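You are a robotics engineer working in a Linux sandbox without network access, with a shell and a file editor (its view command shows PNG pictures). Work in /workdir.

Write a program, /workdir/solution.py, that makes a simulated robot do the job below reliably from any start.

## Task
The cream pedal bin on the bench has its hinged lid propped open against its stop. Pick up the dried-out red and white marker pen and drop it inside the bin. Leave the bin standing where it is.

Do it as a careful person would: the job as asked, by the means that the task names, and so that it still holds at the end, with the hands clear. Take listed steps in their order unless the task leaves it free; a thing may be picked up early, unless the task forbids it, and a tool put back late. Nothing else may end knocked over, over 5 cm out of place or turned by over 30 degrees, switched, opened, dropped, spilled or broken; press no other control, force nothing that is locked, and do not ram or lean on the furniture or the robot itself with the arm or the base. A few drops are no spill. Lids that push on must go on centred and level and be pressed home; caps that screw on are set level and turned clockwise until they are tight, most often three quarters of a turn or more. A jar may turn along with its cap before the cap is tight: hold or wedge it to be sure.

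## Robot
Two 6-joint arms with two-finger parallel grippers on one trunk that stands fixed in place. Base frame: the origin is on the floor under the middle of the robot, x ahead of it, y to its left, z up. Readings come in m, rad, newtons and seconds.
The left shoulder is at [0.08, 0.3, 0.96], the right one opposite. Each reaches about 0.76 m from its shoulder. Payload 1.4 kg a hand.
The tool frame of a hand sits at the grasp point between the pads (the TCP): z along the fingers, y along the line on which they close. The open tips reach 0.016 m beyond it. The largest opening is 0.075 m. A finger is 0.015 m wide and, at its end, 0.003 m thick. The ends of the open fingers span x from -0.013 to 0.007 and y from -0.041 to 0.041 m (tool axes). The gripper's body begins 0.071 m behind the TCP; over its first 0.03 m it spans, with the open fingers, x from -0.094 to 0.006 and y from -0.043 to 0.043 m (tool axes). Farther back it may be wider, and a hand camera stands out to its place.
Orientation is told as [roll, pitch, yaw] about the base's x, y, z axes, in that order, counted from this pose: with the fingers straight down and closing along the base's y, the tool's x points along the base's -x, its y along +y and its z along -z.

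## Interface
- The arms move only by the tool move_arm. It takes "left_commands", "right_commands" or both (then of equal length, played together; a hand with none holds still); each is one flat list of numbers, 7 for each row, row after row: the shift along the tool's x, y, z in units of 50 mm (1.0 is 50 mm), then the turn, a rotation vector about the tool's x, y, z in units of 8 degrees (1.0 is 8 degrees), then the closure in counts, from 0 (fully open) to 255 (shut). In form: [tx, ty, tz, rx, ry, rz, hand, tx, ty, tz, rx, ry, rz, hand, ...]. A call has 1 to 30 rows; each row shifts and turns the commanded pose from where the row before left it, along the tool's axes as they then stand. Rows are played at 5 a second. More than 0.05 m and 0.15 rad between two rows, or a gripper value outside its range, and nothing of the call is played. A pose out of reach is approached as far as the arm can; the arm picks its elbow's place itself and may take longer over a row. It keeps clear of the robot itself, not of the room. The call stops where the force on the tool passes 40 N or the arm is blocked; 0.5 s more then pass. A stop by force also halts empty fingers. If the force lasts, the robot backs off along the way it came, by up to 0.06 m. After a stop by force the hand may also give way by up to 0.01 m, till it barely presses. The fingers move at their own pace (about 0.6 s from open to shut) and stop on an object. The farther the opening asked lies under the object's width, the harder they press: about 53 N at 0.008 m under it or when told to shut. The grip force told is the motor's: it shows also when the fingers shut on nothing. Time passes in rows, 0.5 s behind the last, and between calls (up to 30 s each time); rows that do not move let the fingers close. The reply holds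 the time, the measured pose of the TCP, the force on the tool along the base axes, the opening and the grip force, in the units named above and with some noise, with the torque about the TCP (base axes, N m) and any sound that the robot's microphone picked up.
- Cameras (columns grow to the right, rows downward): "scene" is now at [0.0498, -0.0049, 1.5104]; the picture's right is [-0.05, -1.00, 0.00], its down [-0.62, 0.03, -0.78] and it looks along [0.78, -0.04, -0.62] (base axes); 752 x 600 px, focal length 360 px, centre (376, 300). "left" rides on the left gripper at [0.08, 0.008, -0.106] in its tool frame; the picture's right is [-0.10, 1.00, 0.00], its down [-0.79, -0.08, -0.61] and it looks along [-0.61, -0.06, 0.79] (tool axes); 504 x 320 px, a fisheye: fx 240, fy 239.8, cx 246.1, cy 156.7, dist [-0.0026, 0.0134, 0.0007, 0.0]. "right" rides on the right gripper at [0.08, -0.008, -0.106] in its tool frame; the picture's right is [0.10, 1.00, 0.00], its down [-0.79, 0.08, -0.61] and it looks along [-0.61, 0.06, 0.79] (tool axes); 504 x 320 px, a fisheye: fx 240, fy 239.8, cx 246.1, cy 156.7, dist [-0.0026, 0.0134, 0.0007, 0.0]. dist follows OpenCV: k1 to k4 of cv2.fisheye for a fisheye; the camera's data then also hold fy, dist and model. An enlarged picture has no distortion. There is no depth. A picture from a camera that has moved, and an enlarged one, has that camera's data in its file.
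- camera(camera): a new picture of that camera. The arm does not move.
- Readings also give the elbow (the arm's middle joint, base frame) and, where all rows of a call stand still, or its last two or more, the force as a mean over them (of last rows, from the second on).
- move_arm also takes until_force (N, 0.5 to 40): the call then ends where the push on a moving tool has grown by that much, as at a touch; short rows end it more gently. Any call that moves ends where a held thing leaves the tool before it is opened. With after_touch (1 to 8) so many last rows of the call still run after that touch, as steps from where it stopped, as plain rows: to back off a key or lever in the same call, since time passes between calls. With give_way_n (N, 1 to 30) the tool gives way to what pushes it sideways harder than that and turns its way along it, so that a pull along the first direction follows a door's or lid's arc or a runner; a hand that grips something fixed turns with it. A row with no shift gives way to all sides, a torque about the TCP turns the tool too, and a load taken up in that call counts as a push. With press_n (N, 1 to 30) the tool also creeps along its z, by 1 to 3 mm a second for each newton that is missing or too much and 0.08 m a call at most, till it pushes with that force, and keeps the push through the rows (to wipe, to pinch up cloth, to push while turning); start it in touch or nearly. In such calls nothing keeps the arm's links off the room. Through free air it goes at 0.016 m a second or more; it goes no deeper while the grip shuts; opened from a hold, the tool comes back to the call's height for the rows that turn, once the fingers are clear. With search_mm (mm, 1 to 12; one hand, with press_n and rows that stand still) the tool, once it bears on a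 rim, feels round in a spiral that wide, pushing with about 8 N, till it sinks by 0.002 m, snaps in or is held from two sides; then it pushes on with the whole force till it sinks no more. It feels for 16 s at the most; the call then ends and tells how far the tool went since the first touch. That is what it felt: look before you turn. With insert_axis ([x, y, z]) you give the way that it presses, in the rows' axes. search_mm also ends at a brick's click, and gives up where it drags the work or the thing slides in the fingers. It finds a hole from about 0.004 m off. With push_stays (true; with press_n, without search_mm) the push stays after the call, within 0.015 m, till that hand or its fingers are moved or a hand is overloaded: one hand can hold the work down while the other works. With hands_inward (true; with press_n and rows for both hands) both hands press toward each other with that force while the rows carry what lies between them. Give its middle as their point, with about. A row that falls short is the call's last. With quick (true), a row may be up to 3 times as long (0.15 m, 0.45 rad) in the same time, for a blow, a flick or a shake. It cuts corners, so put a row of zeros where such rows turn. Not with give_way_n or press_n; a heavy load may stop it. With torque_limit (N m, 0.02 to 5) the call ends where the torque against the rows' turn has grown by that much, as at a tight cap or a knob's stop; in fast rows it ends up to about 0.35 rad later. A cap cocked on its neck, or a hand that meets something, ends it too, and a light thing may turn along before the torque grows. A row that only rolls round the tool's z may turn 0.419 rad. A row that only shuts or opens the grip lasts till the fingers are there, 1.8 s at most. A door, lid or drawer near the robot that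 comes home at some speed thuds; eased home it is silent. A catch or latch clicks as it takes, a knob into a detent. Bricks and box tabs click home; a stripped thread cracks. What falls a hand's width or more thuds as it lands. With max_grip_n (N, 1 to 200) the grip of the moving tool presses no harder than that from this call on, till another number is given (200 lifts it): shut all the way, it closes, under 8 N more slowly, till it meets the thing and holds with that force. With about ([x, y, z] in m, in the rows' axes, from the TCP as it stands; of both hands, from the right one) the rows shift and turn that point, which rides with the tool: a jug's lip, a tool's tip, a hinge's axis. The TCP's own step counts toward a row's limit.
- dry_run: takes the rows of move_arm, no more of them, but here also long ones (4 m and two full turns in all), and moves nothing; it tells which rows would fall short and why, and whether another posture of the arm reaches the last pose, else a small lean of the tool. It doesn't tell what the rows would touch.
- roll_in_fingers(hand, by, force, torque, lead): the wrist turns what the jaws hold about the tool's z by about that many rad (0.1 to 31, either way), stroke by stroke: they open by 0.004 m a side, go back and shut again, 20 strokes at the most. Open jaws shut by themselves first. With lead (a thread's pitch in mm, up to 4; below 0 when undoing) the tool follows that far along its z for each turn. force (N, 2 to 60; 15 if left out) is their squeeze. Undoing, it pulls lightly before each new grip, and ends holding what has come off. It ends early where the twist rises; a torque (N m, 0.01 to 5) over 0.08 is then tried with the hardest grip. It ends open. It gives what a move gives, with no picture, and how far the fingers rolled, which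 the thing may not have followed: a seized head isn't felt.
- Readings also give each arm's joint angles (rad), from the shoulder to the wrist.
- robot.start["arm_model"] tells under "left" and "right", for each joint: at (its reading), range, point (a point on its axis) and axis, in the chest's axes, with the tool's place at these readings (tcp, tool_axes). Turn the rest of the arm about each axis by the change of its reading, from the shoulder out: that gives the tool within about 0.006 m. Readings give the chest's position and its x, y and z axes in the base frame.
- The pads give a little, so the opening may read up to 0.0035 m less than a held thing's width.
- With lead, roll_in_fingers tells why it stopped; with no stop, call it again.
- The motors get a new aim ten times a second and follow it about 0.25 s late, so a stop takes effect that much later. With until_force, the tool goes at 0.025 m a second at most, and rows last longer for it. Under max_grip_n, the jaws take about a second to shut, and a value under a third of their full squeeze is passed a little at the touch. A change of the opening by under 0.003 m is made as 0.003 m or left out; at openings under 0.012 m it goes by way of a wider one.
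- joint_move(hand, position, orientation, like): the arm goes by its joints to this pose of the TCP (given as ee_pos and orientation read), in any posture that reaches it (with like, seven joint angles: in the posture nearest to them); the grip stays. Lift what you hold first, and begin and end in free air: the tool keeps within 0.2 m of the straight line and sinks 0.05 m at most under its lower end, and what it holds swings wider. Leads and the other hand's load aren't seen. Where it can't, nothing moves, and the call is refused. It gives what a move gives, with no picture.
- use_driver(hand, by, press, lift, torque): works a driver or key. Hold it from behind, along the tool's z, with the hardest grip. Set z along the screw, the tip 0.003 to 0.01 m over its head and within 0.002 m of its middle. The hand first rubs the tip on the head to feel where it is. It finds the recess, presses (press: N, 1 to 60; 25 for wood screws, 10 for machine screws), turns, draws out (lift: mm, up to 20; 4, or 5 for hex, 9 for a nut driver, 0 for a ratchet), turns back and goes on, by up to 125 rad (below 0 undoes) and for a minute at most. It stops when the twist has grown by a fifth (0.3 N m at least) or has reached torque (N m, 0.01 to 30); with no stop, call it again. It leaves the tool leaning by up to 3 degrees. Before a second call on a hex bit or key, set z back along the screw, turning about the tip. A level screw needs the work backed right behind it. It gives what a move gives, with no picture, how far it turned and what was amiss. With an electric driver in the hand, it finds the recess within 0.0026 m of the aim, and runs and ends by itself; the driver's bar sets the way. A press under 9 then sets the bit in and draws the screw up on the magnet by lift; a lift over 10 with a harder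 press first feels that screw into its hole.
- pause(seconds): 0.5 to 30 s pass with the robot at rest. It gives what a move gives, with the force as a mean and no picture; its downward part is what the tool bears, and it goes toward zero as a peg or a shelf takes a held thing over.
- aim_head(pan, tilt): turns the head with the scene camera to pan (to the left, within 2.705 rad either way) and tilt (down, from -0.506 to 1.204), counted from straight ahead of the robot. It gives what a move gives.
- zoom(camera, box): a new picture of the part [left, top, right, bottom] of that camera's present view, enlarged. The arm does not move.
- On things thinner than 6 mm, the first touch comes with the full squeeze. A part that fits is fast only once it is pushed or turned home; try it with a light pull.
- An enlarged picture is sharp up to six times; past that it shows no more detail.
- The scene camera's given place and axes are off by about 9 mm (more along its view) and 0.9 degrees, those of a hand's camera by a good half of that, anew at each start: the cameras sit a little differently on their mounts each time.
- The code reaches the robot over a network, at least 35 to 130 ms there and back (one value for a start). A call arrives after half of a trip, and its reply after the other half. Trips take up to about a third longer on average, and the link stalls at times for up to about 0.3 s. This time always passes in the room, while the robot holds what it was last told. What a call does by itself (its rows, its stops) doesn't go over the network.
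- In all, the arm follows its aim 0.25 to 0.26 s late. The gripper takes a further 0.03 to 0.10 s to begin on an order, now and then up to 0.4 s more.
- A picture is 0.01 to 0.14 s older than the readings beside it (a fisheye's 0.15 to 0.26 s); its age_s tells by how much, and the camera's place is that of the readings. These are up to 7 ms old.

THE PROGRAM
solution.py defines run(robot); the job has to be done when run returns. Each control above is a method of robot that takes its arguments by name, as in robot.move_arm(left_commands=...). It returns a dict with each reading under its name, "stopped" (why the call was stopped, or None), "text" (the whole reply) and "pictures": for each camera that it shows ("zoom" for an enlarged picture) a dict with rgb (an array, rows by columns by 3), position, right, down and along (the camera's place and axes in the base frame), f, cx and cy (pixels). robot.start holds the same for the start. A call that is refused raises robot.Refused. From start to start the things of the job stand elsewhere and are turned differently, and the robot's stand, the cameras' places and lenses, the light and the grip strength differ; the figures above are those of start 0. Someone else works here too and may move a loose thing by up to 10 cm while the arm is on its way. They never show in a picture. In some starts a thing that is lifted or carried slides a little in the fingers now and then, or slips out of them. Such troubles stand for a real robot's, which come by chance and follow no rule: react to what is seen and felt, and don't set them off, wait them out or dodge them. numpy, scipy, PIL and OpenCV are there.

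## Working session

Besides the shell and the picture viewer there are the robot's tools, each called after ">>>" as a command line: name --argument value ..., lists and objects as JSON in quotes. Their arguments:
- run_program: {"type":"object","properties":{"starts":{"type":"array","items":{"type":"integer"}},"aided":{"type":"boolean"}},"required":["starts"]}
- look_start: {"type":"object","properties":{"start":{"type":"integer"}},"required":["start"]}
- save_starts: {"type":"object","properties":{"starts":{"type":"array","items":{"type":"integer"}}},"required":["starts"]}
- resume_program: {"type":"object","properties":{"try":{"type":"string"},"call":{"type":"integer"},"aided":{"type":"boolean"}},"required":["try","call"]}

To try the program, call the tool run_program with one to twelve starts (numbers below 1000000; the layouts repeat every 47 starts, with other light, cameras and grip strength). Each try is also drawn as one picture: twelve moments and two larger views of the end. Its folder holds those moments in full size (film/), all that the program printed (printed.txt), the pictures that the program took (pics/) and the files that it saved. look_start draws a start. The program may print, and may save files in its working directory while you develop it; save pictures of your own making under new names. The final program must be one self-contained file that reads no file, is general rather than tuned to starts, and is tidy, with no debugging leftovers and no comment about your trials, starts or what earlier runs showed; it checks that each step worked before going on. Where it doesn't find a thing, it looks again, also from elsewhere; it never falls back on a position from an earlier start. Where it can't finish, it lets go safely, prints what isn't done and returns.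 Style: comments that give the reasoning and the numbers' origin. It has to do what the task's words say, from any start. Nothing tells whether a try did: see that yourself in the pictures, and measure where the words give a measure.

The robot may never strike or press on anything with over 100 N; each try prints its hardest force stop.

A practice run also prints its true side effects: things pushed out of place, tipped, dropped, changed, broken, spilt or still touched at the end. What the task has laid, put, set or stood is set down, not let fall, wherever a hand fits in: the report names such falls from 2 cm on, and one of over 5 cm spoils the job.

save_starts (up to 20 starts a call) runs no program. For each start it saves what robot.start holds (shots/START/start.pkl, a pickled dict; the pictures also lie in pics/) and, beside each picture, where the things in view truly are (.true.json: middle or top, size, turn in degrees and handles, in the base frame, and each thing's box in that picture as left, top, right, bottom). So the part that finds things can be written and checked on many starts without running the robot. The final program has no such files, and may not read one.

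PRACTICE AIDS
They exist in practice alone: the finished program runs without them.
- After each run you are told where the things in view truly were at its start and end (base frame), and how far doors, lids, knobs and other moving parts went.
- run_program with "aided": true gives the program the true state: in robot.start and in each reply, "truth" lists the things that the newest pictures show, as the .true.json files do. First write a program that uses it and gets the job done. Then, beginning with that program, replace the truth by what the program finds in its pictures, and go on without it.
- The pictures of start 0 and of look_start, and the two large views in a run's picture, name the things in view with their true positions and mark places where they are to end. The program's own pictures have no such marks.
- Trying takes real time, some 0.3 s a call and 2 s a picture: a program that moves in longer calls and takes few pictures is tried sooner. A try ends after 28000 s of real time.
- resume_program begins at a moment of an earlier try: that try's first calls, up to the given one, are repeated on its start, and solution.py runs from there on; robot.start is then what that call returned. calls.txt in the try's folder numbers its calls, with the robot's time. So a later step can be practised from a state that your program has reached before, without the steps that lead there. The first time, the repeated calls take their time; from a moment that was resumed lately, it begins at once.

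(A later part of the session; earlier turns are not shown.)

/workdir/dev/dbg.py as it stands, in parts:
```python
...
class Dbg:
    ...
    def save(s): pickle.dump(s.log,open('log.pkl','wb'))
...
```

>>> run_program --starts '[36,37,38,39,40,41,42,43,44,45,46]' --aided false

```text
start 36: the program ran to its end; ended at 44 s after 26 calls; force stops 0; side effects: none; picture: runs/028_start36/film.png
truly, at the start (base frame, m): marker pen middle [0.507, 0.255, 0.869], turned -140.0 degrees; pedal bin middle [0.59, -0.068, 1.032], turned -95.0 degrees; rubber stamp middle [0.581, 0.395, 0.899], turned -90.0 degrees; pedal middle [0.44, -0.056, 0.899], turned to -0.0 degrees (shut 0.0, open 6.0); cash drawer middle [0.617, 0.22, 0.749], slid to 0.0 (shut 0.0, open 0.27); chicken cracker box middle [0.774, 0.255, 0.927], turned 95.0 degrees; flap middle [0.774, 0.255, 0.994], turned to -0.0 degrees (shut 0.0, open 170.0); left bench cupboard door middle [0.499, -0.241, 0.486], turned to 0.0 degrees (shut 0.0, open 108.0); butter cracker box middle [0.778, 0.457, 0.966], turned 84.0 degrees; ink pad lid middle [0.783, -0.125, 0.876], turned to -0.0 degrees (shut 0.0, open 180.0); ink pad middle [0.784, -0.125, 0.865], turned -90.0 degrees; stock card middle [0.825, -0.26, 0.86], turned -93.0 degrees
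truly, at the end (base frame, m): marker pen middle [0.617, -0.085, 0.894], turned 151.0 degrees; pedal bin middle [0.59, -0.068, 1.032], turned -94.0 degrees; pedal middle [0.44, -0.056, 0.899], turned to -0.0 degrees (shut 0.0, open 6.0); rubber stamp middle [0.581, 0.395, 0.899], turned -90.0 degrees; left bench cupboard door middle [0.499, -0.241, 0.486], turned to 0.0 degrees (shut 0.0, open 108.0); stock card middle [0.825, -0.26, 0.86], turned -93.0 degrees
truly, parts that move: pedal turns from 0 (shut) to 6 (open) degrees: -0 at the start, -0 to -0 on the way, -0 at the end; cash drawer slides from 0 (shut) to 270 (open) mm: 0 at the start, 0 to 0 on the way, 0 at the end; flap turns from 0 (shut) to 170 (open) degrees: -0 at the start, -0 to -0 on the way, -0 at the end; left bench cupboard door turns from 0 (shut) to 108 (open) degrees: 0 at the start, 0 to 0 on the way, 0 at the end; ink pad lid turns from 0 (shut) to 180 (open) degrees: -0 at the start, -0 to -0 on the way, -0 at the end; flap turns from 0 (shut) to 170 (open) degrees: -0 at the start, -0 to -0 on the way, -0 at the end; flap turns from 0 (shut) to 170 (open) degrees: -0 at the start, -0 to -0 on the way, -0 at the end; flap turns from 0 (shut) to 170 (open) degrees: -0 at the start, -0 to -0 on the way, -0 at the end
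The pen is in the bin.

start 37: the program ran to its end; ended at 49 s after 27 calls; force stops 0; side effects: none; picture: runs/028_start37/film.png
truly, at the start (base frame, m): marker pen middle [0.504, 0.218, 0.869], turned -74.0 degrees; pedal bin middle [0.621, -0.075, 1.032], turned -90.0 degrees; rubber stamp middle [0.581, 0.345, 0.899], turned -90.0 degrees; pedal middle [0.471, -0.075, 0.899], turned to -0.0 degrees (shut 0.0, open 6.0); cash drawer middle [0.617, 0.17, 0.749], slid to 0.0 (shut 0.0, open 0.27); chicken cracker box middle [0.774, 0.205, 0.927], turned 95.0 degrees; flap middle [0.774, 0.205, 0.994], turned to -0.0 degrees (shut 0.0, open 170.0); butter cracker box middle [0.778, 0.407, 0.966], turned 84.0 degrees; left bench cupboard door middle [0.499, -0.291, 0.486], turned to 0.0 degrees (shut 0.0, open 108.0); stock card middle [0.825, -0.31, 0.86], turned -93.0 degrees; flap middle [0.778, 0.407, 1.072], turned to -0.0 degrees (shut 0.0, open 170.0); bench scale tare button middle [0.764, -0.555, 0.879], slid to -0.0 (shut 0.0, open 0.002)
truly, at the end (base frame, m): marker pen middle [0.638, -0.107, 0.893], turned -47.0 degrees; pedal bin middle [0.621, -0.075, 1.032], turned -90.0 degrees; pedal middle [0.471, -0.075, 0.899], turned to -0.0 degrees (shut 0.0, open 6.0); rubber stamp middle [0.581, 0.345, 0.899], turned -90.0 degrees; left bench cupboard door middle [0.499, -0.291, 0.486], turned to 0.0 degrees (shut 0.0, open 108.0); stock card middle [0.825, -0.31, 0.86], turned -93.0 degrees; bench scale tare button middle [0.764, -0.555, 0.879], slid to -0.0 (shut 0.0, open 0.002)
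truly, parts that move: pedal turns from 0 (shut) to 6 (open) degrees: -0 at the start, -0 to -0 on the way, -0 at the end; cash drawer slides from 0 (shut) to 270 (open) mm: 0 at the start, 0 to 0 on the way, 0 at the end; flap turns from 0 (shut) to 170 (open) degrees: -0 at the start, -0 to -0 on the way, -0 at the end; left bench cupboard door turns from 0 (shut) to 108 (open) degrees: 0 at the start, 0 to 0 on the way, 0 at the end; flap turns from 0 (shut) to 170 (open) degrees: -0 at the start, -0 to -0 on the way, -0 at the end; bench scale tare button slides from 0 (shut) to 2 (open) mm: -0 at the start, -0 to -0 on the way, -0 at the end; flap turns from 0 (shut) to 170 (open) degrees: -0 at the start, -0 to -0 on the way, -0 at the end; ink pad lid turns from 0 (shut) to 180 (open) degrees: -0 at the start, -0 to -0 on the way, -0 at the end
The pen is in the bin.

start 38: the program ran to its end; ended at 51 s after 32 calls; force stops 0; side effects: none; picture: runs/028_start38/film.png
truly, at the start (base frame, m): marker pen middle [0.553, 0.071, 0.869], turned -43.0 degrees; pedal bin middle [0.671, -0.175, 1.032], turned -90.0 degrees; pedal middle [0.521, -0.175, 0.899], turned to -0.0 degrees (shut 0.0, open 6.0); rubber stamp middle [0.631, 0.245, 0.899], turned -90.0 degrees; cash drawer middle [0.667, 0.07, 0.749], slid to 0.0 (shut 0.0, open 0.27); left bench cupboard door middle [0.549, -0.391, 0.486], turned to 0.0 degrees (shut 0.0, open 108.0); butter cracker box middle [0.828, 0.307, 0.966], turned 84.0 degrees
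truly, at the end (base frame, m): marker pen middle [0.606, -0.13, 0.951], turned 19.0 degrees; pedal bin middle [0.671, -0.175, 1.032], turned -90.0 degrees; pedal middle [0.521, -0.175, 0.899], turned to -0.0 degrees (shut 0.0, open 6.0); left bench cupboard door middle [0.549, -0.391, 0.486], turned to 0.0 degrees (shut 0.0, open 108.0)
truly, parts that move: pedal turns from 0 (shut) to 6 (open) degrees: -0 at the start, -0 to -0 on the way, -0 at the end; cash drawer slides from 0 (shut) to 270 (open) mm: 0 at the start, 0 to 0 on the way, 0 at the end; left bench cupboard door turns from 0 (shut) to 108 (open) degrees: 0 at the start, 0 to 0 on the way, 0 at the end; flap turns from 0 (shut) to 170 (open) degrees: -0 at the start, -0 to -0 on the way, -0 at the end; flap turns from 0 (shut) to 170 (open) degrees: -0 at the start, -0 to -0 on the way, -0 at the end; flap turns from 0 (shut) to 170 (open) degrees: -0 at the start, -0 to -0 on the way, -0 at the end; flap turns from 0 (shut) to 170 (open) degrees: -0 at the start, -0 to -0 on the way, -0 at the end; pedal bin lid turns from 0 (shut) to 94 (open) degrees: 94 at the start, 94 to 94 on the way, 94 at the end
The pen is in the bin.

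start 39: the program ran to its end; ended at 45 s after 27 calls; force stops 0; side effects: none; picture: runs/028_start39/film.png
truly, at the start (base frame, m): marker pen middle [0.476, 0.12, 0.869], turned -16.0 degrees; pedal bin middle [0.534, -0.114, 1.032], turned -85.0 degrees; rubber stamp middle [0.531, 0.345, 0.899], turned -90.0 degrees; pedal middle [0.384, -0.126, 0.899], turned to -0.0 degrees (shut 0.0, open 6.0); cash drawer middle [0.567, 0.17, 0.749], slid to 0.0 (shut 0.0, open 0.27); chicken cracker box middle [0.724, 0.205, 0.927], turned 95.0 degrees; butter cracker box middle [0.728, 0.407, 0.966], turned 84.0 degrees; flap middle [0.724, 0.205, 0.994], turned to -0.0 degrees (shut 0.0, open 170.0); ink pad lid middle [0.733, -0.175, 0.876], turned to -0.0 degrees (shut 0.0, open 180.0); ink pad middle [0.734, -0.175, 0.865], turned -90.0 degrees; stock card middle [0.775, -0.31, 0.86], turned -93.0 degrees; flap middle [0.728, 0.407, 1.072], turned to -0.0 degrees (shut 0.0, open 170.0); coin middle [0.72, -0.06, 0.861], turned 60.0 degrees; left bench cupboard door middle [0.449, -0.291, 0.486], turned to 0.0 degrees (shut 0.0, open 108.0); bench scale tare button middle [0.714, -0.555, 0.879], slid to -0.0 (shut 0.0, open 0.002); coin middle [0.755, -0.085, 0.861], turned 110.0 degrees
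truly, at the end (base frame, m): marker pen middle [0.525, -0.125, 0.892], turned -43.0 degrees; pedal bin middle [0.534, -0.114, 1.032], turned -85.0 degrees; pedal middle [0.384, -0.126, 0.899], turned to -0.0 degrees (shut 0.0, open 6.0); rubber stamp middle [0.531, 0.345, 0.899], turned -90.0 degrees; stock card middle [0.775, -0.31, 0.86], turned -93.0 degrees; left bench cupboard door middle [0.449, -0.291, 0.486], turned to 0.0 degrees (shut 0.0, open 108.0); bench scale tare button middle [0.714, -0.555, 0.879], slid to -0.0 (shut 0.0, open 0.002)
truly, parts that move: pedal turns from 0 (shut) to 6 (open) degrees: -0 at the start, -0 to -0 on the way, -0 at the end; cash drawer slides from 0 (shut) to 270 (open) mm: 0 at the start, 0 to 0 on the way, 0 at the end; flap turns from 0 (shut) to 170 (open) degrees: -0 at the start, -0 to -0 on the way, -0 at the end; ink pad lid turns from 0 (shut) to 180 (open) degrees: -0 at the start, -0 to -0 on the way, -0 at the end; flap turns from 0 (shut) to 170 (open) degrees: -0 at the start, -0 to -0 on the way, -0 at the end; left bench cupboard door turns from 0 (shut) to 108 (open) degrees: 0 at the start, 0 to 0 on the way, 0 at the end; bench scale tare button slides from 0 (shut) to 2 (open) mm: -0 at the start, -0 to -0 on the way, -0 at the end; pedal bin lid turns from 0 (shut) to 94 (open) degrees: 94 at the start, 94 to 94 on the way, 94 at the end
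The pen is in the bin.

start 40: the program ran to its end; ended at 129 s after 62 calls; force stops 0; side effects: none; picture: runs/028_start40/film.png
truly, at the start (base frame, m): marker pen middle [0.517, 0.083, 0.869], turned 26.0 degrees; pedal bin middle [0.6, -0.116, 1.032], turned -86.0 degrees; pedal middle [0.45, -0.126, 0.899], turned to -0.0 degrees (shut 0.0, open 6.0); rubber stamp middle [0.581, 0.295, 0.899], turned -90.0 degrees; cash drawer middle [0.617, 0.12, 0.749], slid to 0.0 (shut 0.0, open 0.27); butter cracker box middle [0.778, 0.357, 0.966], turned 84.0 degrees; chicken cracker box middle [0.774, 0.155, 0.927], turned 95.0 degrees; left bench cupboard door middle [0.499, -0.341, 0.486], turned to 0.0 degrees (shut 0.0, open 108.0); flap middle [0.774, 0.155, 0.994], turned to -0.0 degrees (shut 0.0, open 170.0); flap middle [0.778, 0.357, 1.072], turned to -0.0 degrees (shut 0.0, open 170.0); stock card middle [0.825, -0.36, 0.86], turned -93.0 degrees
truly, at the end (base frame, m): marker pen middle [0.571, 0.013, 0.868], turned 14.0 degrees; pedal bin middle [0.6, -0.116, 1.032], turned -86.0 degrees; pedal middle [0.45, -0.126, 0.899], turned to -0.0 degrees (shut 0.0, open 6.0); rubber stamp middle [0.581, 0.295, 0.899], turned -90.0 degrees; ink pad lid middle [0.783, -0.225, 0.876], turned to -0.0 degrees (shut 0.0, open 180.0); ink pad middle [0.784, -0.225, 0.865], turned -90.0 degrees; left bench cupboard door middle [0.499, -0.341, 0.486], turned to 0.0 degrees (shut 0.0, open 108.0); coin middle [0.77, -0.11, 0.861], turned 60.0 degrees; stock card middle [0.825, -0.36, 0.86], turned -93.0 degrees; coin middle [0.805, -0.135, 0.861], turned 110.0 degrees
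truly, parts that move: pedal turns from 0 (shut) to 6 (open) degrees: -0 at the start, -0 to -0 on the way, -0 at the end; cash drawer slides from 0 (shut) to 270 (open) mm: 0 at the start, 0 to 0 on the way, 0 at the end; left bench cupboard door turns from 0 (shut) to 108 (open) degrees: 0 at the start, 0 to 0 on the way, 0 at the end; flap turns from 0 (shut) to 170 (open) degrees: -0 at the start, -0 to -0 on the way, -0 at the end; flap turns from 0 (shut) to 170 (open) degrees: -0 at the start, -0 to -0 on the way, -0 at the end; flap turns from 0 (shut) to 170 (open) degrees: -0 at the start, -0 to -0 on the way, -0 at the end; clear key slides from 0 (shut) to 3 (open) mm: -0 at the start, -0 to -0 on the way, -0 at the end; no sale key slides from 0 (shut) to 3 (open) mm: -0 at the start, -0 to -0 on the way, -0 at the end
Starting afresh: the pen is no longer where it was seen.
Starting afresh: the pen is not in the fingers.
Starting afresh: the pen is not in the fingers.
Starting afresh: the pen is not in the fingers.
Starting afresh: the pen is not in the fingers.
Starting afresh: there is no room for the hand at the pen.
Starting afresh: there is no room for the hand at the pen.
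Starting afresh: there is no room for the hand at the pen.
Starting afresh: there is no room for the hand at the pen.
Starting afresh: there is no room for the hand at the pen.
Not done: the pen has not been put in the bin; there is no room for the hand at the pen.

start 41: the program ran to its end; ended at 50 s after 30 calls; force stops 0; side effects: none; picture: runs/028_start41/film.png
truly, at the start (base frame, m): marker pen middle [0.549, 0.096, 0.869], turned -49.0 degrees; pedal bin middle [0.621, -0.175, 1.032], turned -90.0 degrees; pedal middle [0.471, -0.175, 0.899], turned to -0.0 degrees (shut 0.0, open 6.0); rubber stamp middle [0.581, 0.245, 0.899], turned -90.0 degrees; cash drawer middle [0.617, 0.07, 0.749], slid to 0.0 (shut 0.0, open 0.27); butter cracker box middle [0.778, 0.307, 0.966], turned 84.0 degrees; flap middle [0.778, 0.307, 1.072], turned to -0.0 degrees (shut 0.0, open 170.0); left bench cupboard door middle [0.499, -0.391, 0.486], turned to 0.0 degrees (shut 0.0, open 108.0); chicken cracker box middle [0.774, 0.105, 0.927], turned 95.0 degrees; flap middle [0.774, 0.105, 0.994], turned to -0.0 degrees (shut 0.0, open 170.0); stock card middle [0.825, -0.41, 0.86], turned -93.0 degrees; top bench drawer unit drawer middle [0.708, 0.59, 0.736], slid to 0.0 (shut 0.0, open 0.495)
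truly, at the end (base frame, m): marker pen middle [0.632, -0.175, 0.894], turned -36.0 degrees; pedal bin middle [0.621, -0.175, 1.032], turned -90.0 degrees; pedal middle [0.471, -0.175, 0.899], turned to -0.0 degrees (shut 0.0, open 6.0); left bench cupboard door middle [0.499, -0.391, 0.486], turned to 0.0 degrees (shut 0.0, open 108.0); rubber stamp middle [0.581, 0.245, 0.899], turned -90.0 degrees; stock card middle [0.825, -0.41, 0.86], turned -93.0 degrees; cash drawer middle [0.617, 0.07, 0.749], slid to 0.0 (shut 0.0, open 0.27)
truly, parts that move: pedal turns from 0 (shut) to 6 (open) degrees: -0 at the start, -0 to -0 on the way, -0 at the end; cash drawer slides from 0 (shut) to 270 (open) mm: 0 at the start, 0 to 0 on the way, 0 at the end; flap turns from 0 (shut) to 170 (open) degrees: -0 at the start, -0 to -0 on the way, -0 at the end; left bench cupboard door turns from 0 (shut) to 108 (open) degrees: 0 at the start, 0 to 0 on the way, 0 at the end; flap turns from 0 (shut) to 170 (open) degrees: -0 at the start, -0 to -0 on the way, -0 at the end; top bench drawer unit drawer slides from 0 (shut) to 495 (open) mm: 0 at the start, 0 to 0 on the way, 0 at the end; flap turns from 0 (shut) to 170 (open) degrees: -0 at the start, -0 to -0 on the way, -0 at the end; void key slides from 0 (shut) to 3 (open) mm: -0 at the start, -0 to -0 on the way, -0 at the end
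The pen is in the bin.

start 42: the program ran to its end; ended at 105 s after 57 calls; force stops 1, the hardest at 40 N; side effects: none; picture: runs/028_start42/film.png
truly, at the start (base frame, m): marker pen middle [0.612, 0.02, 0.869], turned -177.0 degrees; pedal bin middle [0.63, -0.162, 1.032], turned -86.0 degrees; pedal middle [0.48, -0.174, 0.899], turned to -0.0 degrees (shut 0.0, open 6.0); rubber stamp middle [0.631, 0.295, 0.899], turned -90.0 degrees; cash drawer middle [0.667, 0.12, 0.749], slid to 0.0 (shut 0.0, open 0.27); left bench cupboard door middle [0.549, -0.341, 0.486], turned to 0.0 degrees (shut 0.0, open 108.0); butter cracker box middle [0.828, 0.357, 0.966], turned 84.0 degrees; ink pad lid middle [0.833, -0.225, 0.876], turned to -0.0 degrees (shut 0.0, open 180.0); ink pad middle [0.834, -0.225, 0.865], turned -90.0 degrees
truly, at the end (base frame, m): marker pen middle [0.662, -0.193, 0.894], turned 139.0 degrees; pedal bin middle [0.63, -0.162, 1.032], turned -85.0 degrees; pedal middle [0.48, -0.174, 0.899], turned to -0.0 degrees (shut 0.0, open 6.0); rubber stamp middle [0.631, 0.295, 0.899], turned -90.0 degrees; left bench cupboard door middle [0.549, -0.341, 0.486], turned to 0.0 degrees (shut 0.0, open 108.0)
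truly, parts that move: pedal turns from 0 (shut) to 6 (open) degrees: -0 at the start, -0 to -0 on the way, -0 at the end; cash drawer slides from 0 (shut) to 270 (open) mm: 0 at the start, 0 to 0 on the way, 0 at the end; left bench cupboard door turns from 0 (shut) to 108 (open) degrees: 0 at the start, 0 to 0 on the way, 0 at the end; ink pad lid turns from 0 (shut) to 180 (open) degrees: -0 at the start, -0 to -0 on the way, -0 at the end; flap turns from 0 (shut) to 170 (open) degrees: -0 at the start, -0 to -0 on the way, -0 at the end; flap turns from 0 (shut) to 170 (open) degrees: -0 at the start, -0 to -0 on the way, -0 at the end; flap turns from 0 (shut) to 170 (open) degrees: -0 at the start, -0 to -0 on the way, -0 at the end; void key slides from 0 (shut) to 3 (open) mm: -0 at the start, -0 to -0 on the way, -0 at the end
Starting afresh: the arm was stopped (stopped in row 4 (left hand): the held thing left the tool; the commanded pose is now the measured one).
Starting afresh: the arm was stopped (stopped in row 2 (left hand): the force on the tool passed its limit at 40 N (the readings are from after the stop); the commanded pose is now the measured one).
The pen is in the bin.

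start 43: the program ran to its end; ended at 49 s after 27 calls; force stops 0; side effects: none; picture: runs/028_start43/film.png
truly, at the start (base frame, m): marker pen middle [0.542, 0.006, 0.869], turned 111.0 degrees; pedal bin middle [0.596, -0.211, 1.032], turned -94.0 degrees; pedal middle [0.446, -0.2, 0.899], turned to -0.0 degrees (shut 0.0, open 6.0); rubber stamp middle [0.581, 0.245, 0.899], turned -90.0 degrees; cash drawer middle [0.617, 0.07, 0.749], slid to 0.0 (shut 0.0, open 0.27); butter cracker box middle [0.778, 0.307, 0.966], turned 84.0 degrees; chicken cracker box middle [0.774, 0.105, 0.927], turned 95.0 degrees; flap middle [0.778, 0.307, 1.072], turned to -0.0 degrees (shut 0.0, open 170.0); flap middle [0.774, 0.105, 0.994], turned to -0.0 degrees (shut 0.0, open 170.0)
truly, at the end (base frame, m): marker pen middle [0.626, -0.247, 0.893], turned 138.0 degrees; pedal bin middle [0.596, -0.211, 1.032], turned -94.0 degrees; pedal middle [0.446, -0.2, 0.899], turned to -0.0 degrees (shut 0.0, open 6.0); rubber stamp middle [0.581, 0.245, 0.899], turned -90.0 degrees
truly, parts that move: pedal turns from 0 (shut) to 6 (open) degrees: -0 at the start, -0 to -0 on the way, -0 at the end; cash drawer slides from 0 (shut) to 270 (open) mm: 0 at the start, 0 to 0 on the way, 0 at the end; flap turns from 0 (shut) to 170 (open) degrees: -0 at the start, -0 to -0 on the way, -0 at the end; flap turns from 0 (shut) to 170 (open) degrees: -0 at the start, -0 to -0 on the way, -0 at the end; flap turns from 0 (shut) to 170 (open) degrees: -0 at the start, -0 to -0 on the way, -0 at the end; ink pad lid turns from 0 (shut) to 180 (open) degrees: -0 at the start, -0 to -0 on the way, -0 at the end; void key slides from 0 (shut) to 3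 (open) mm: -0 at the start, -0 to -0 on the way, -0 at the end; clear key slides from 0 (shut) to 3 (open) mm: -0 at the start, -0 to -0 on the way, -0 at the end
The pen is in the bin.

start 44: the program ran to its end; ended at 64 s after 34 calls; force stops 0; side effects: none; picture: runs/028_start44/film.png
truly, at the start (base frame, m): marker pen middle [0.463, 0.179, 0.869], turned 49.0 degrees; pedal bin middle [0.571, -0.125, 1.032], turned -90.0 degrees; rubber stamp middle [0.531, 0.295, 0.899], turned -90.0 degrees; pedal middle [0.421, -0.125, 0.899], turned to -0.0 degrees (shut 0.0, open 6.0); cash drawer middle [0.567, 0.12, 0.749], slid to 0.0 (shut 0.0, open 0.27); butter cracker box middle [0.728, 0.357, 0.966], turned 84.0 degrees; chicken cracker box middle [0.724, 0.155, 0.927], turned 95.0 degrees; flap middle [0.724, 0.155, 0.994], turned to -0.0 degrees (shut 0.0, open 170.0); flap middle [0.728, 0.357, 1.072], turned to -0.0 degrees (shut 0.0, open 170.0); stock card middle [0.775, -0.36, 0.86], turned -93.0 degrees; left bench cupboard door middle [0.449, -0.341, 0.486], turned to 0.0 degrees (shut 0.0, open 108.0); graham cracker box middle [0.818, 0.327, 0.955], turned 94.0 degrees; saltine cracker box middle [0.766, 0.509, 0.983], turned -89.0 degrees; coin middle [0.79, -0.11, 0.861], turned 160.0 degrees; bench scale tare button middle [0.714, -0.605, 0.879], slid to -0.0 (shut 0.0, open 0.002)
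truly, at the end (base frame, m): marker pen middle [0.586, -0.158, 0.893], turned 130.0 degrees; pedal bin middle [0.571, -0.125, 1.032], turned -90.0 degrees; pedal middle [0.421, -0.125, 0.899], turned to -0.0 degrees (shut 0.0, open 6.0); rubber stamp middle [0.531, 0.295, 0.899], turned -90.0 degrees; stock card middle [0.775, -0.36, 0.86], turned -93.0 degrees; left bench cupboard door middle [0.449, -0.341, 0.486], turned to 0.0 degrees (shut 0.0, open 108.0); bench scale tare button middle [0.714, -0.605, 0.879], slid to -0.0 (shut 0.0, open 0.002)
truly, parts that move: pedal turns from 0 (shut) to 6 (open) degrees: -0 at the start, -0 to -0 on the way, -0 at the end; cash drawer slides from 0 (shut) to 270 (open) mm: 0 at the start, 0 to 0 on the way, 0 at the end; flap turns from 0 (shut) to 170 (open) degrees: -0 at the start, -0 to -0 on the way, -0 at the end; flap turns from 0 (shut) to 170 (open) degrees: -0 at the start, -0 to -0 on the way, -0 at the end; left bench cupboard door turns from 0 (shut) to 108 (open) degrees: 0 at the start, 0 to 0 on the way, 0 at the end; bench scale tare button slides from 0 (shut) to 2 (open) mm: -0 at the start, -0 to -0 on the way, -0 at the end; flap turns from 0 (shut) to 170 (open) degrees: -0 at the start, -0 to -0 on the way, -0 at the end; void key slides from 0 (shut) to 3 (open) mm: -0 at the start, -0 to -0 on the way, -0 at the end
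Starting afresh: the pen is no longer where it was seen.
The pen is in the bin.

start 45: the program ran to its end; ended at 47 s after 28 calls; force stops 0; side effects: none; picture: runs/028_start45/film.png
truly, at the start (base frame, m): marker pen middle [0.58, 0.137, 0.869], turned 72.0 degrees; pedal bin middle [0.671, -0.125, 1.032], turned -90.0 degrees; pedal middle [0.521, -0.125, 0.899], turned to -0.0 degrees (shut 0.0, open 6.0); rubber stamp middle [0.631, 0.295, 0.899], turned -90.0 degrees; cash drawer middle [0.667, 0.12, 0.749], slid to 0.0 (shut 0.0, open 0.27); left bench cupboard door middle [0.549, -0.341, 0.486], turned to 0.0 degrees (shut 0.0, open 108.0); butter cracker box middle [0.828, 0.357, 0.966], turned 84.0 degrees
truly, at the end (base frame, m): marker pen middle [0.597, -0.083, 0.95], turned -33.0 degrees; pedal bin middle [0.671, -0.125, 1.032], turned -90.0 degrees; pedal middle [0.521, -0.125, 0.899], turned to -0.0 degrees (shut 0.0, open 6.0); left bench cupboard door middle [0.549, -0.341, 0.486], turned to 0.0 degrees (shut 0.0, open 108.0); rubber stamp middle [0.631, 0.295, 0.899], turned -90.0 degrees
truly, parts that move: pedal turns from 0 (shut) to 6 (open) degrees: -0 at the start, -0 to -0 on the way, -0 at the end; cash drawer slides from 0 (shut) to 270 (open) mm: 0 at the start, 0 to 0 on the way, 0 at the end; left bench cupboard door turns from 0 (shut) to 108 (open) degrees: 0 at the start, 0 to 0 on the way, 0 at the end; flap turns from 0 (shut) to 170 (open) degrees: -0 at the start, -0 to -0 on the way, -0 at the end; flap turns from 0 (shut) to 170 (open) degrees: -0 at the start, -0 to -0 on the way, -0 at the end; flap turns from 0 (shut) to 170 (open) degrees: -0 at the start, -0 to -0 on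 the way, -0 at the end; flap turns from 0 (shut) to 170 (open) degrees: -0 at the start, -0 to -0 on the way, -0 at the end; ink pad lid turns from 0 (shut) to 180 (open) degrees: -0 at the start, -0 to -0 on the way, -0 at the end
The pen is in the bin.

start 46: the program ran to its end; ended at 43 s after 24 calls; force stops 0; side effects: none; picture: runs/028_start46/film.png
truly, at the start (base frame, m): marker pen middle [0.468, 0.231, 0.869], turned 16.0 degrees; pedal bin middle [0.571, -0.075, 1.032], turned -90.0 degrees; rubber stamp middle [0.531, 0.345, 0.899], turned -90.0 degrees; pedal middle [0.421, -0.075, 0.899], turned to -0.0 degrees (shut 0.0, open 6.0); cash drawer middle [0.567, 0.17, 0.749], slid to 0.0 (shut 0.0, open 0.27); chicken cracker box middle [0.724, 0.205, 0.927], turned 95.0 degrees; butter cracker box middle [0.728, 0.407, 0.966], turned 84.0 degrees; flap middle [0.724, 0.205, 0.994], turned to -0.0 degrees (shut 0.0, open 170.0); stock card middle [0.775, -0.31, 0.86], turned -93.0 degrees; flap middle [0.728, 0.407, 1.072], turned to -0.0 degrees (shut 0.0, open 170.0); left bench cupboard door middle [0.449, -0.291, 0.486], turned to 0.0 degrees (shut 0.0, open 108.0); bench scale tare button middle [0.714, -0.555, 0.879], slid to -0.0 (shut 0.0, open 0.002); graham cracker box middle [0.818, 0.377, 0.955], turned 94.0 degrees
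truly, at the end (base frame, m): marker pen middle [0.607, -0.102, 0.893], turned -35.0 degrees; pedal bin middle [0.571, -0.075, 1.032], turned -90.0 degrees; pedal middle [0.421, -0.075, 0.899], turned to -0.0 degrees (shut 0.0, open 6.0); rubber stamp middle [0.531, 0.345, 0.899], turned -90.0 degrees; stock card middle [0.775, -0.31, 0.86], turned -93.0 degrees; left bench cupboard door middle [0.449, -0.291, 0.486], turned to 0.0 degrees (shut 0.0, open 108.0); bench scale tare button middle [0.714, -0.555, 0.879], slid to -0.0 (shut 0.0, open 0.002); butter cracker box middle [0.728, 0.407, 0.966], turned 84.0 degrees; flap middle [0.728, 0.407, 1.072], turned to -0.0 degrees (shut 0.0, open 170.0)
truly, parts that move: pedal turns from 0 (shut) to 6 (open) degrees: -0 at the start, -0 to -0 on the way, -0 at the end; cash drawer slides from 0 (shut) to 270 (open) mm: 0 at the start, 0 to 0 on the way, 0 at the end; flap turns from 0 (shut) to 170 (open) degrees: -0 at the start, -0 to -0 on the way, -0 at the end; flap turns from 0 (shut) to 170 (open) degrees: -0 at the start, -0 to -0 on the way, -0 at the end; left bench cupboard door turns from 0 (shut) to 108 (open) degrees: 0 at the start, 0 to 0 on the way, 0 at the end; bench scale tare button slides from 0 (shut) to 2 (open) mm: -0 at the start, -0 to -0 on the way, -0 at the end; flap turns from 0 (shut) to 170 (open) degrees: -0 at the start, -0 to -0 on the way, -0 at the end; flap turns from 0 (shut) to 170 (open) degrees: -0 at the start, -0 to -0 on the way, -0 at the end
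The pen is in the bin.
```

View /workdir/runs/028_start40/film.png

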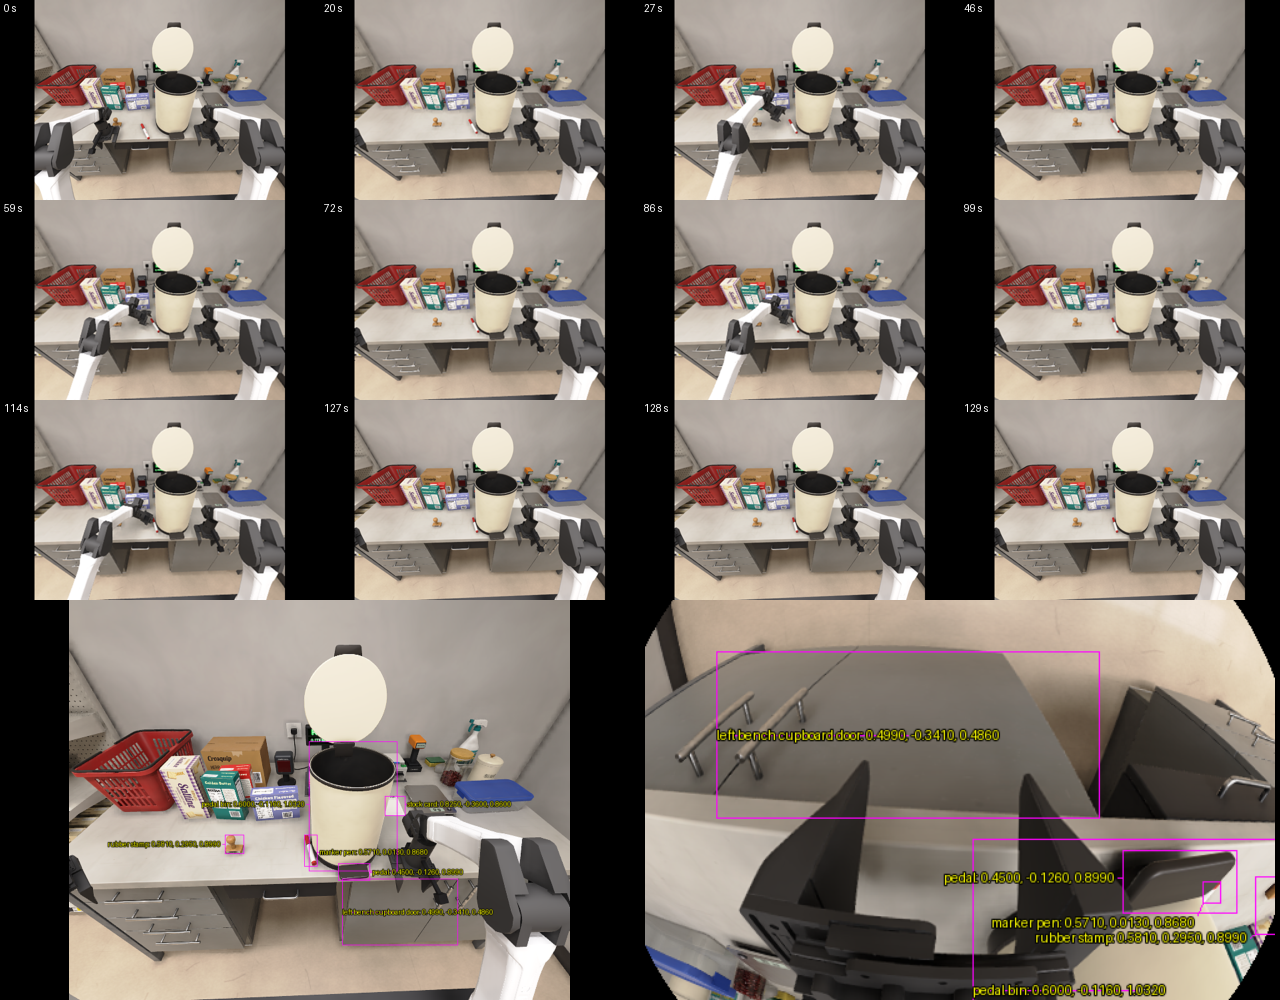

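```bash
cd /workdir && ls runs/028_start40 runs/028_start40/pics | head -80; cut -c1-260 runs/028_start40/calls.txt | head -70
```

```text
runs/028_start40:
calls.txt
film
film.png
pics
printed.txt
solution.py

runs/028_start40/pics:
000_left.json
000_left.png
000_right.json
000_right.png
000_scene.json
000_scene.png
003_scene.json
003_scene.png
006_left.json
006_left.png
008_left.json
008_left.png
012_scene.json
012_scene.png
016_left.json
016_left.png
018_left.json
018_left.png
028_scene.json
028_scene.png
031_left.json
031_left.png
033_left.json
033_left.png
044_scene.json
044_scene.png
047_left.json
047_left.png
049_left.json
049_left.png
059_scene.json
059_scene.png
062_left.json
062_left.png
064_left.json
064_left.png
074_scene.json
074_scene.png
075_scene.json
075_scene.png
076_scene.json
076_scene.png
077_scene.json
077_scene.png
078_scene.json
078_scene.png
079_scene.json
079_scene.png
1 2.0 s move_arm
2 5.0 s move_arm
3 5.0 s camera
4 10.5 s move_arm
5 10.6 s camera
6 12.8 s move_arm
7 12.8 s camera
8 14.5 s move_arm
9 19.6 s move_arm
10 19.7 s camera
11 26.9 s move_arm
12 27.7 s move_arm
13 27.8 s camera
14 29.8 s move_arm
15 29.9 s camera
16 31.9 s move_arm
17 33.1 s move_arm
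18 35.5 s move_arm
19 37.5 s move_arm
20 39.7 s move_arm
21 46.0 s move_arm
22 46.1 s camera
23 53.3 s move_arm
24 53.4 s camera
25 55.6 s move_arm
26 55.7 s camera
27 57.5 s move_arm
28 58.7 s move_arm
29 61.1 s move_arm
30 63.5 s move_arm
31 65.7 s move_arm
32 72.5 s move_arm
33 73.5 s move_arm
34 73.5 s camera
35 80.3 s move_arm
36 80.4 s camera
37 82.5 s move_arm
38 82.5 s camera
39 84.4 s move_arm
40 85.6 s move_arm
41 88.0 s move_arm
42 90.1 s move_arm
43 92.3 s move_arm
44 99.1 s move_arm
45 99.2 s camera
46 106.4 s move_arm
47 106.5 s camera
48 108.5 s move_arm
49 108.6 s camera
50 110.6 s move_arm
51 111.8 s move_arm
52 114.3 s move_arm
53 116.5 s move_arm
54 118.7 s move_arm
55 125.5 s move_arm
56 126.5 s move_arm
57 126.6 s camera
58 127.1 s camera
59 127.6 s camera
60 128.0 s camera
61 128.5 s camera
62 129.0 s camera
```

```bash
cd /workdir && python - <<'E'
from PIL import Image, ImageDraw
import glob
d='runs/028_start40/pics/'
names=['006_left','008_left','016_left','018_left','031_left','033_left','047_left','049_left','062_left','064_left']
W,H=504,320
im=Image.new('RGB',(W*3,H*4))
for i,n in enumerate(names):
    p=Image.open(d+n+'.png').convert('RGB'); ImageDraw.Draw(p).text((4,4),n,fill=(255,255,0))
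    im.paste(p,((i%3)*W,(i//3)*H))
im.save('dev/o.png')
sc=['003','012','028','044','059','074']
im=Image.new('RGB',(480*3,400*2))
for i,n in enumerate(sc):
    p=Image.open(d+n+'_scene.png').convert('RGB').crop((290,320,410,420)).resize((480,400),Image.LANCZOS); ImageDraw.Draw(p).text((4,4),n,fill=(255,0,0))
    im.paste(p,((i%3)*480,(i//3)*400))
im.save('dev/o2.png')
E
```

```text
(no output)
```

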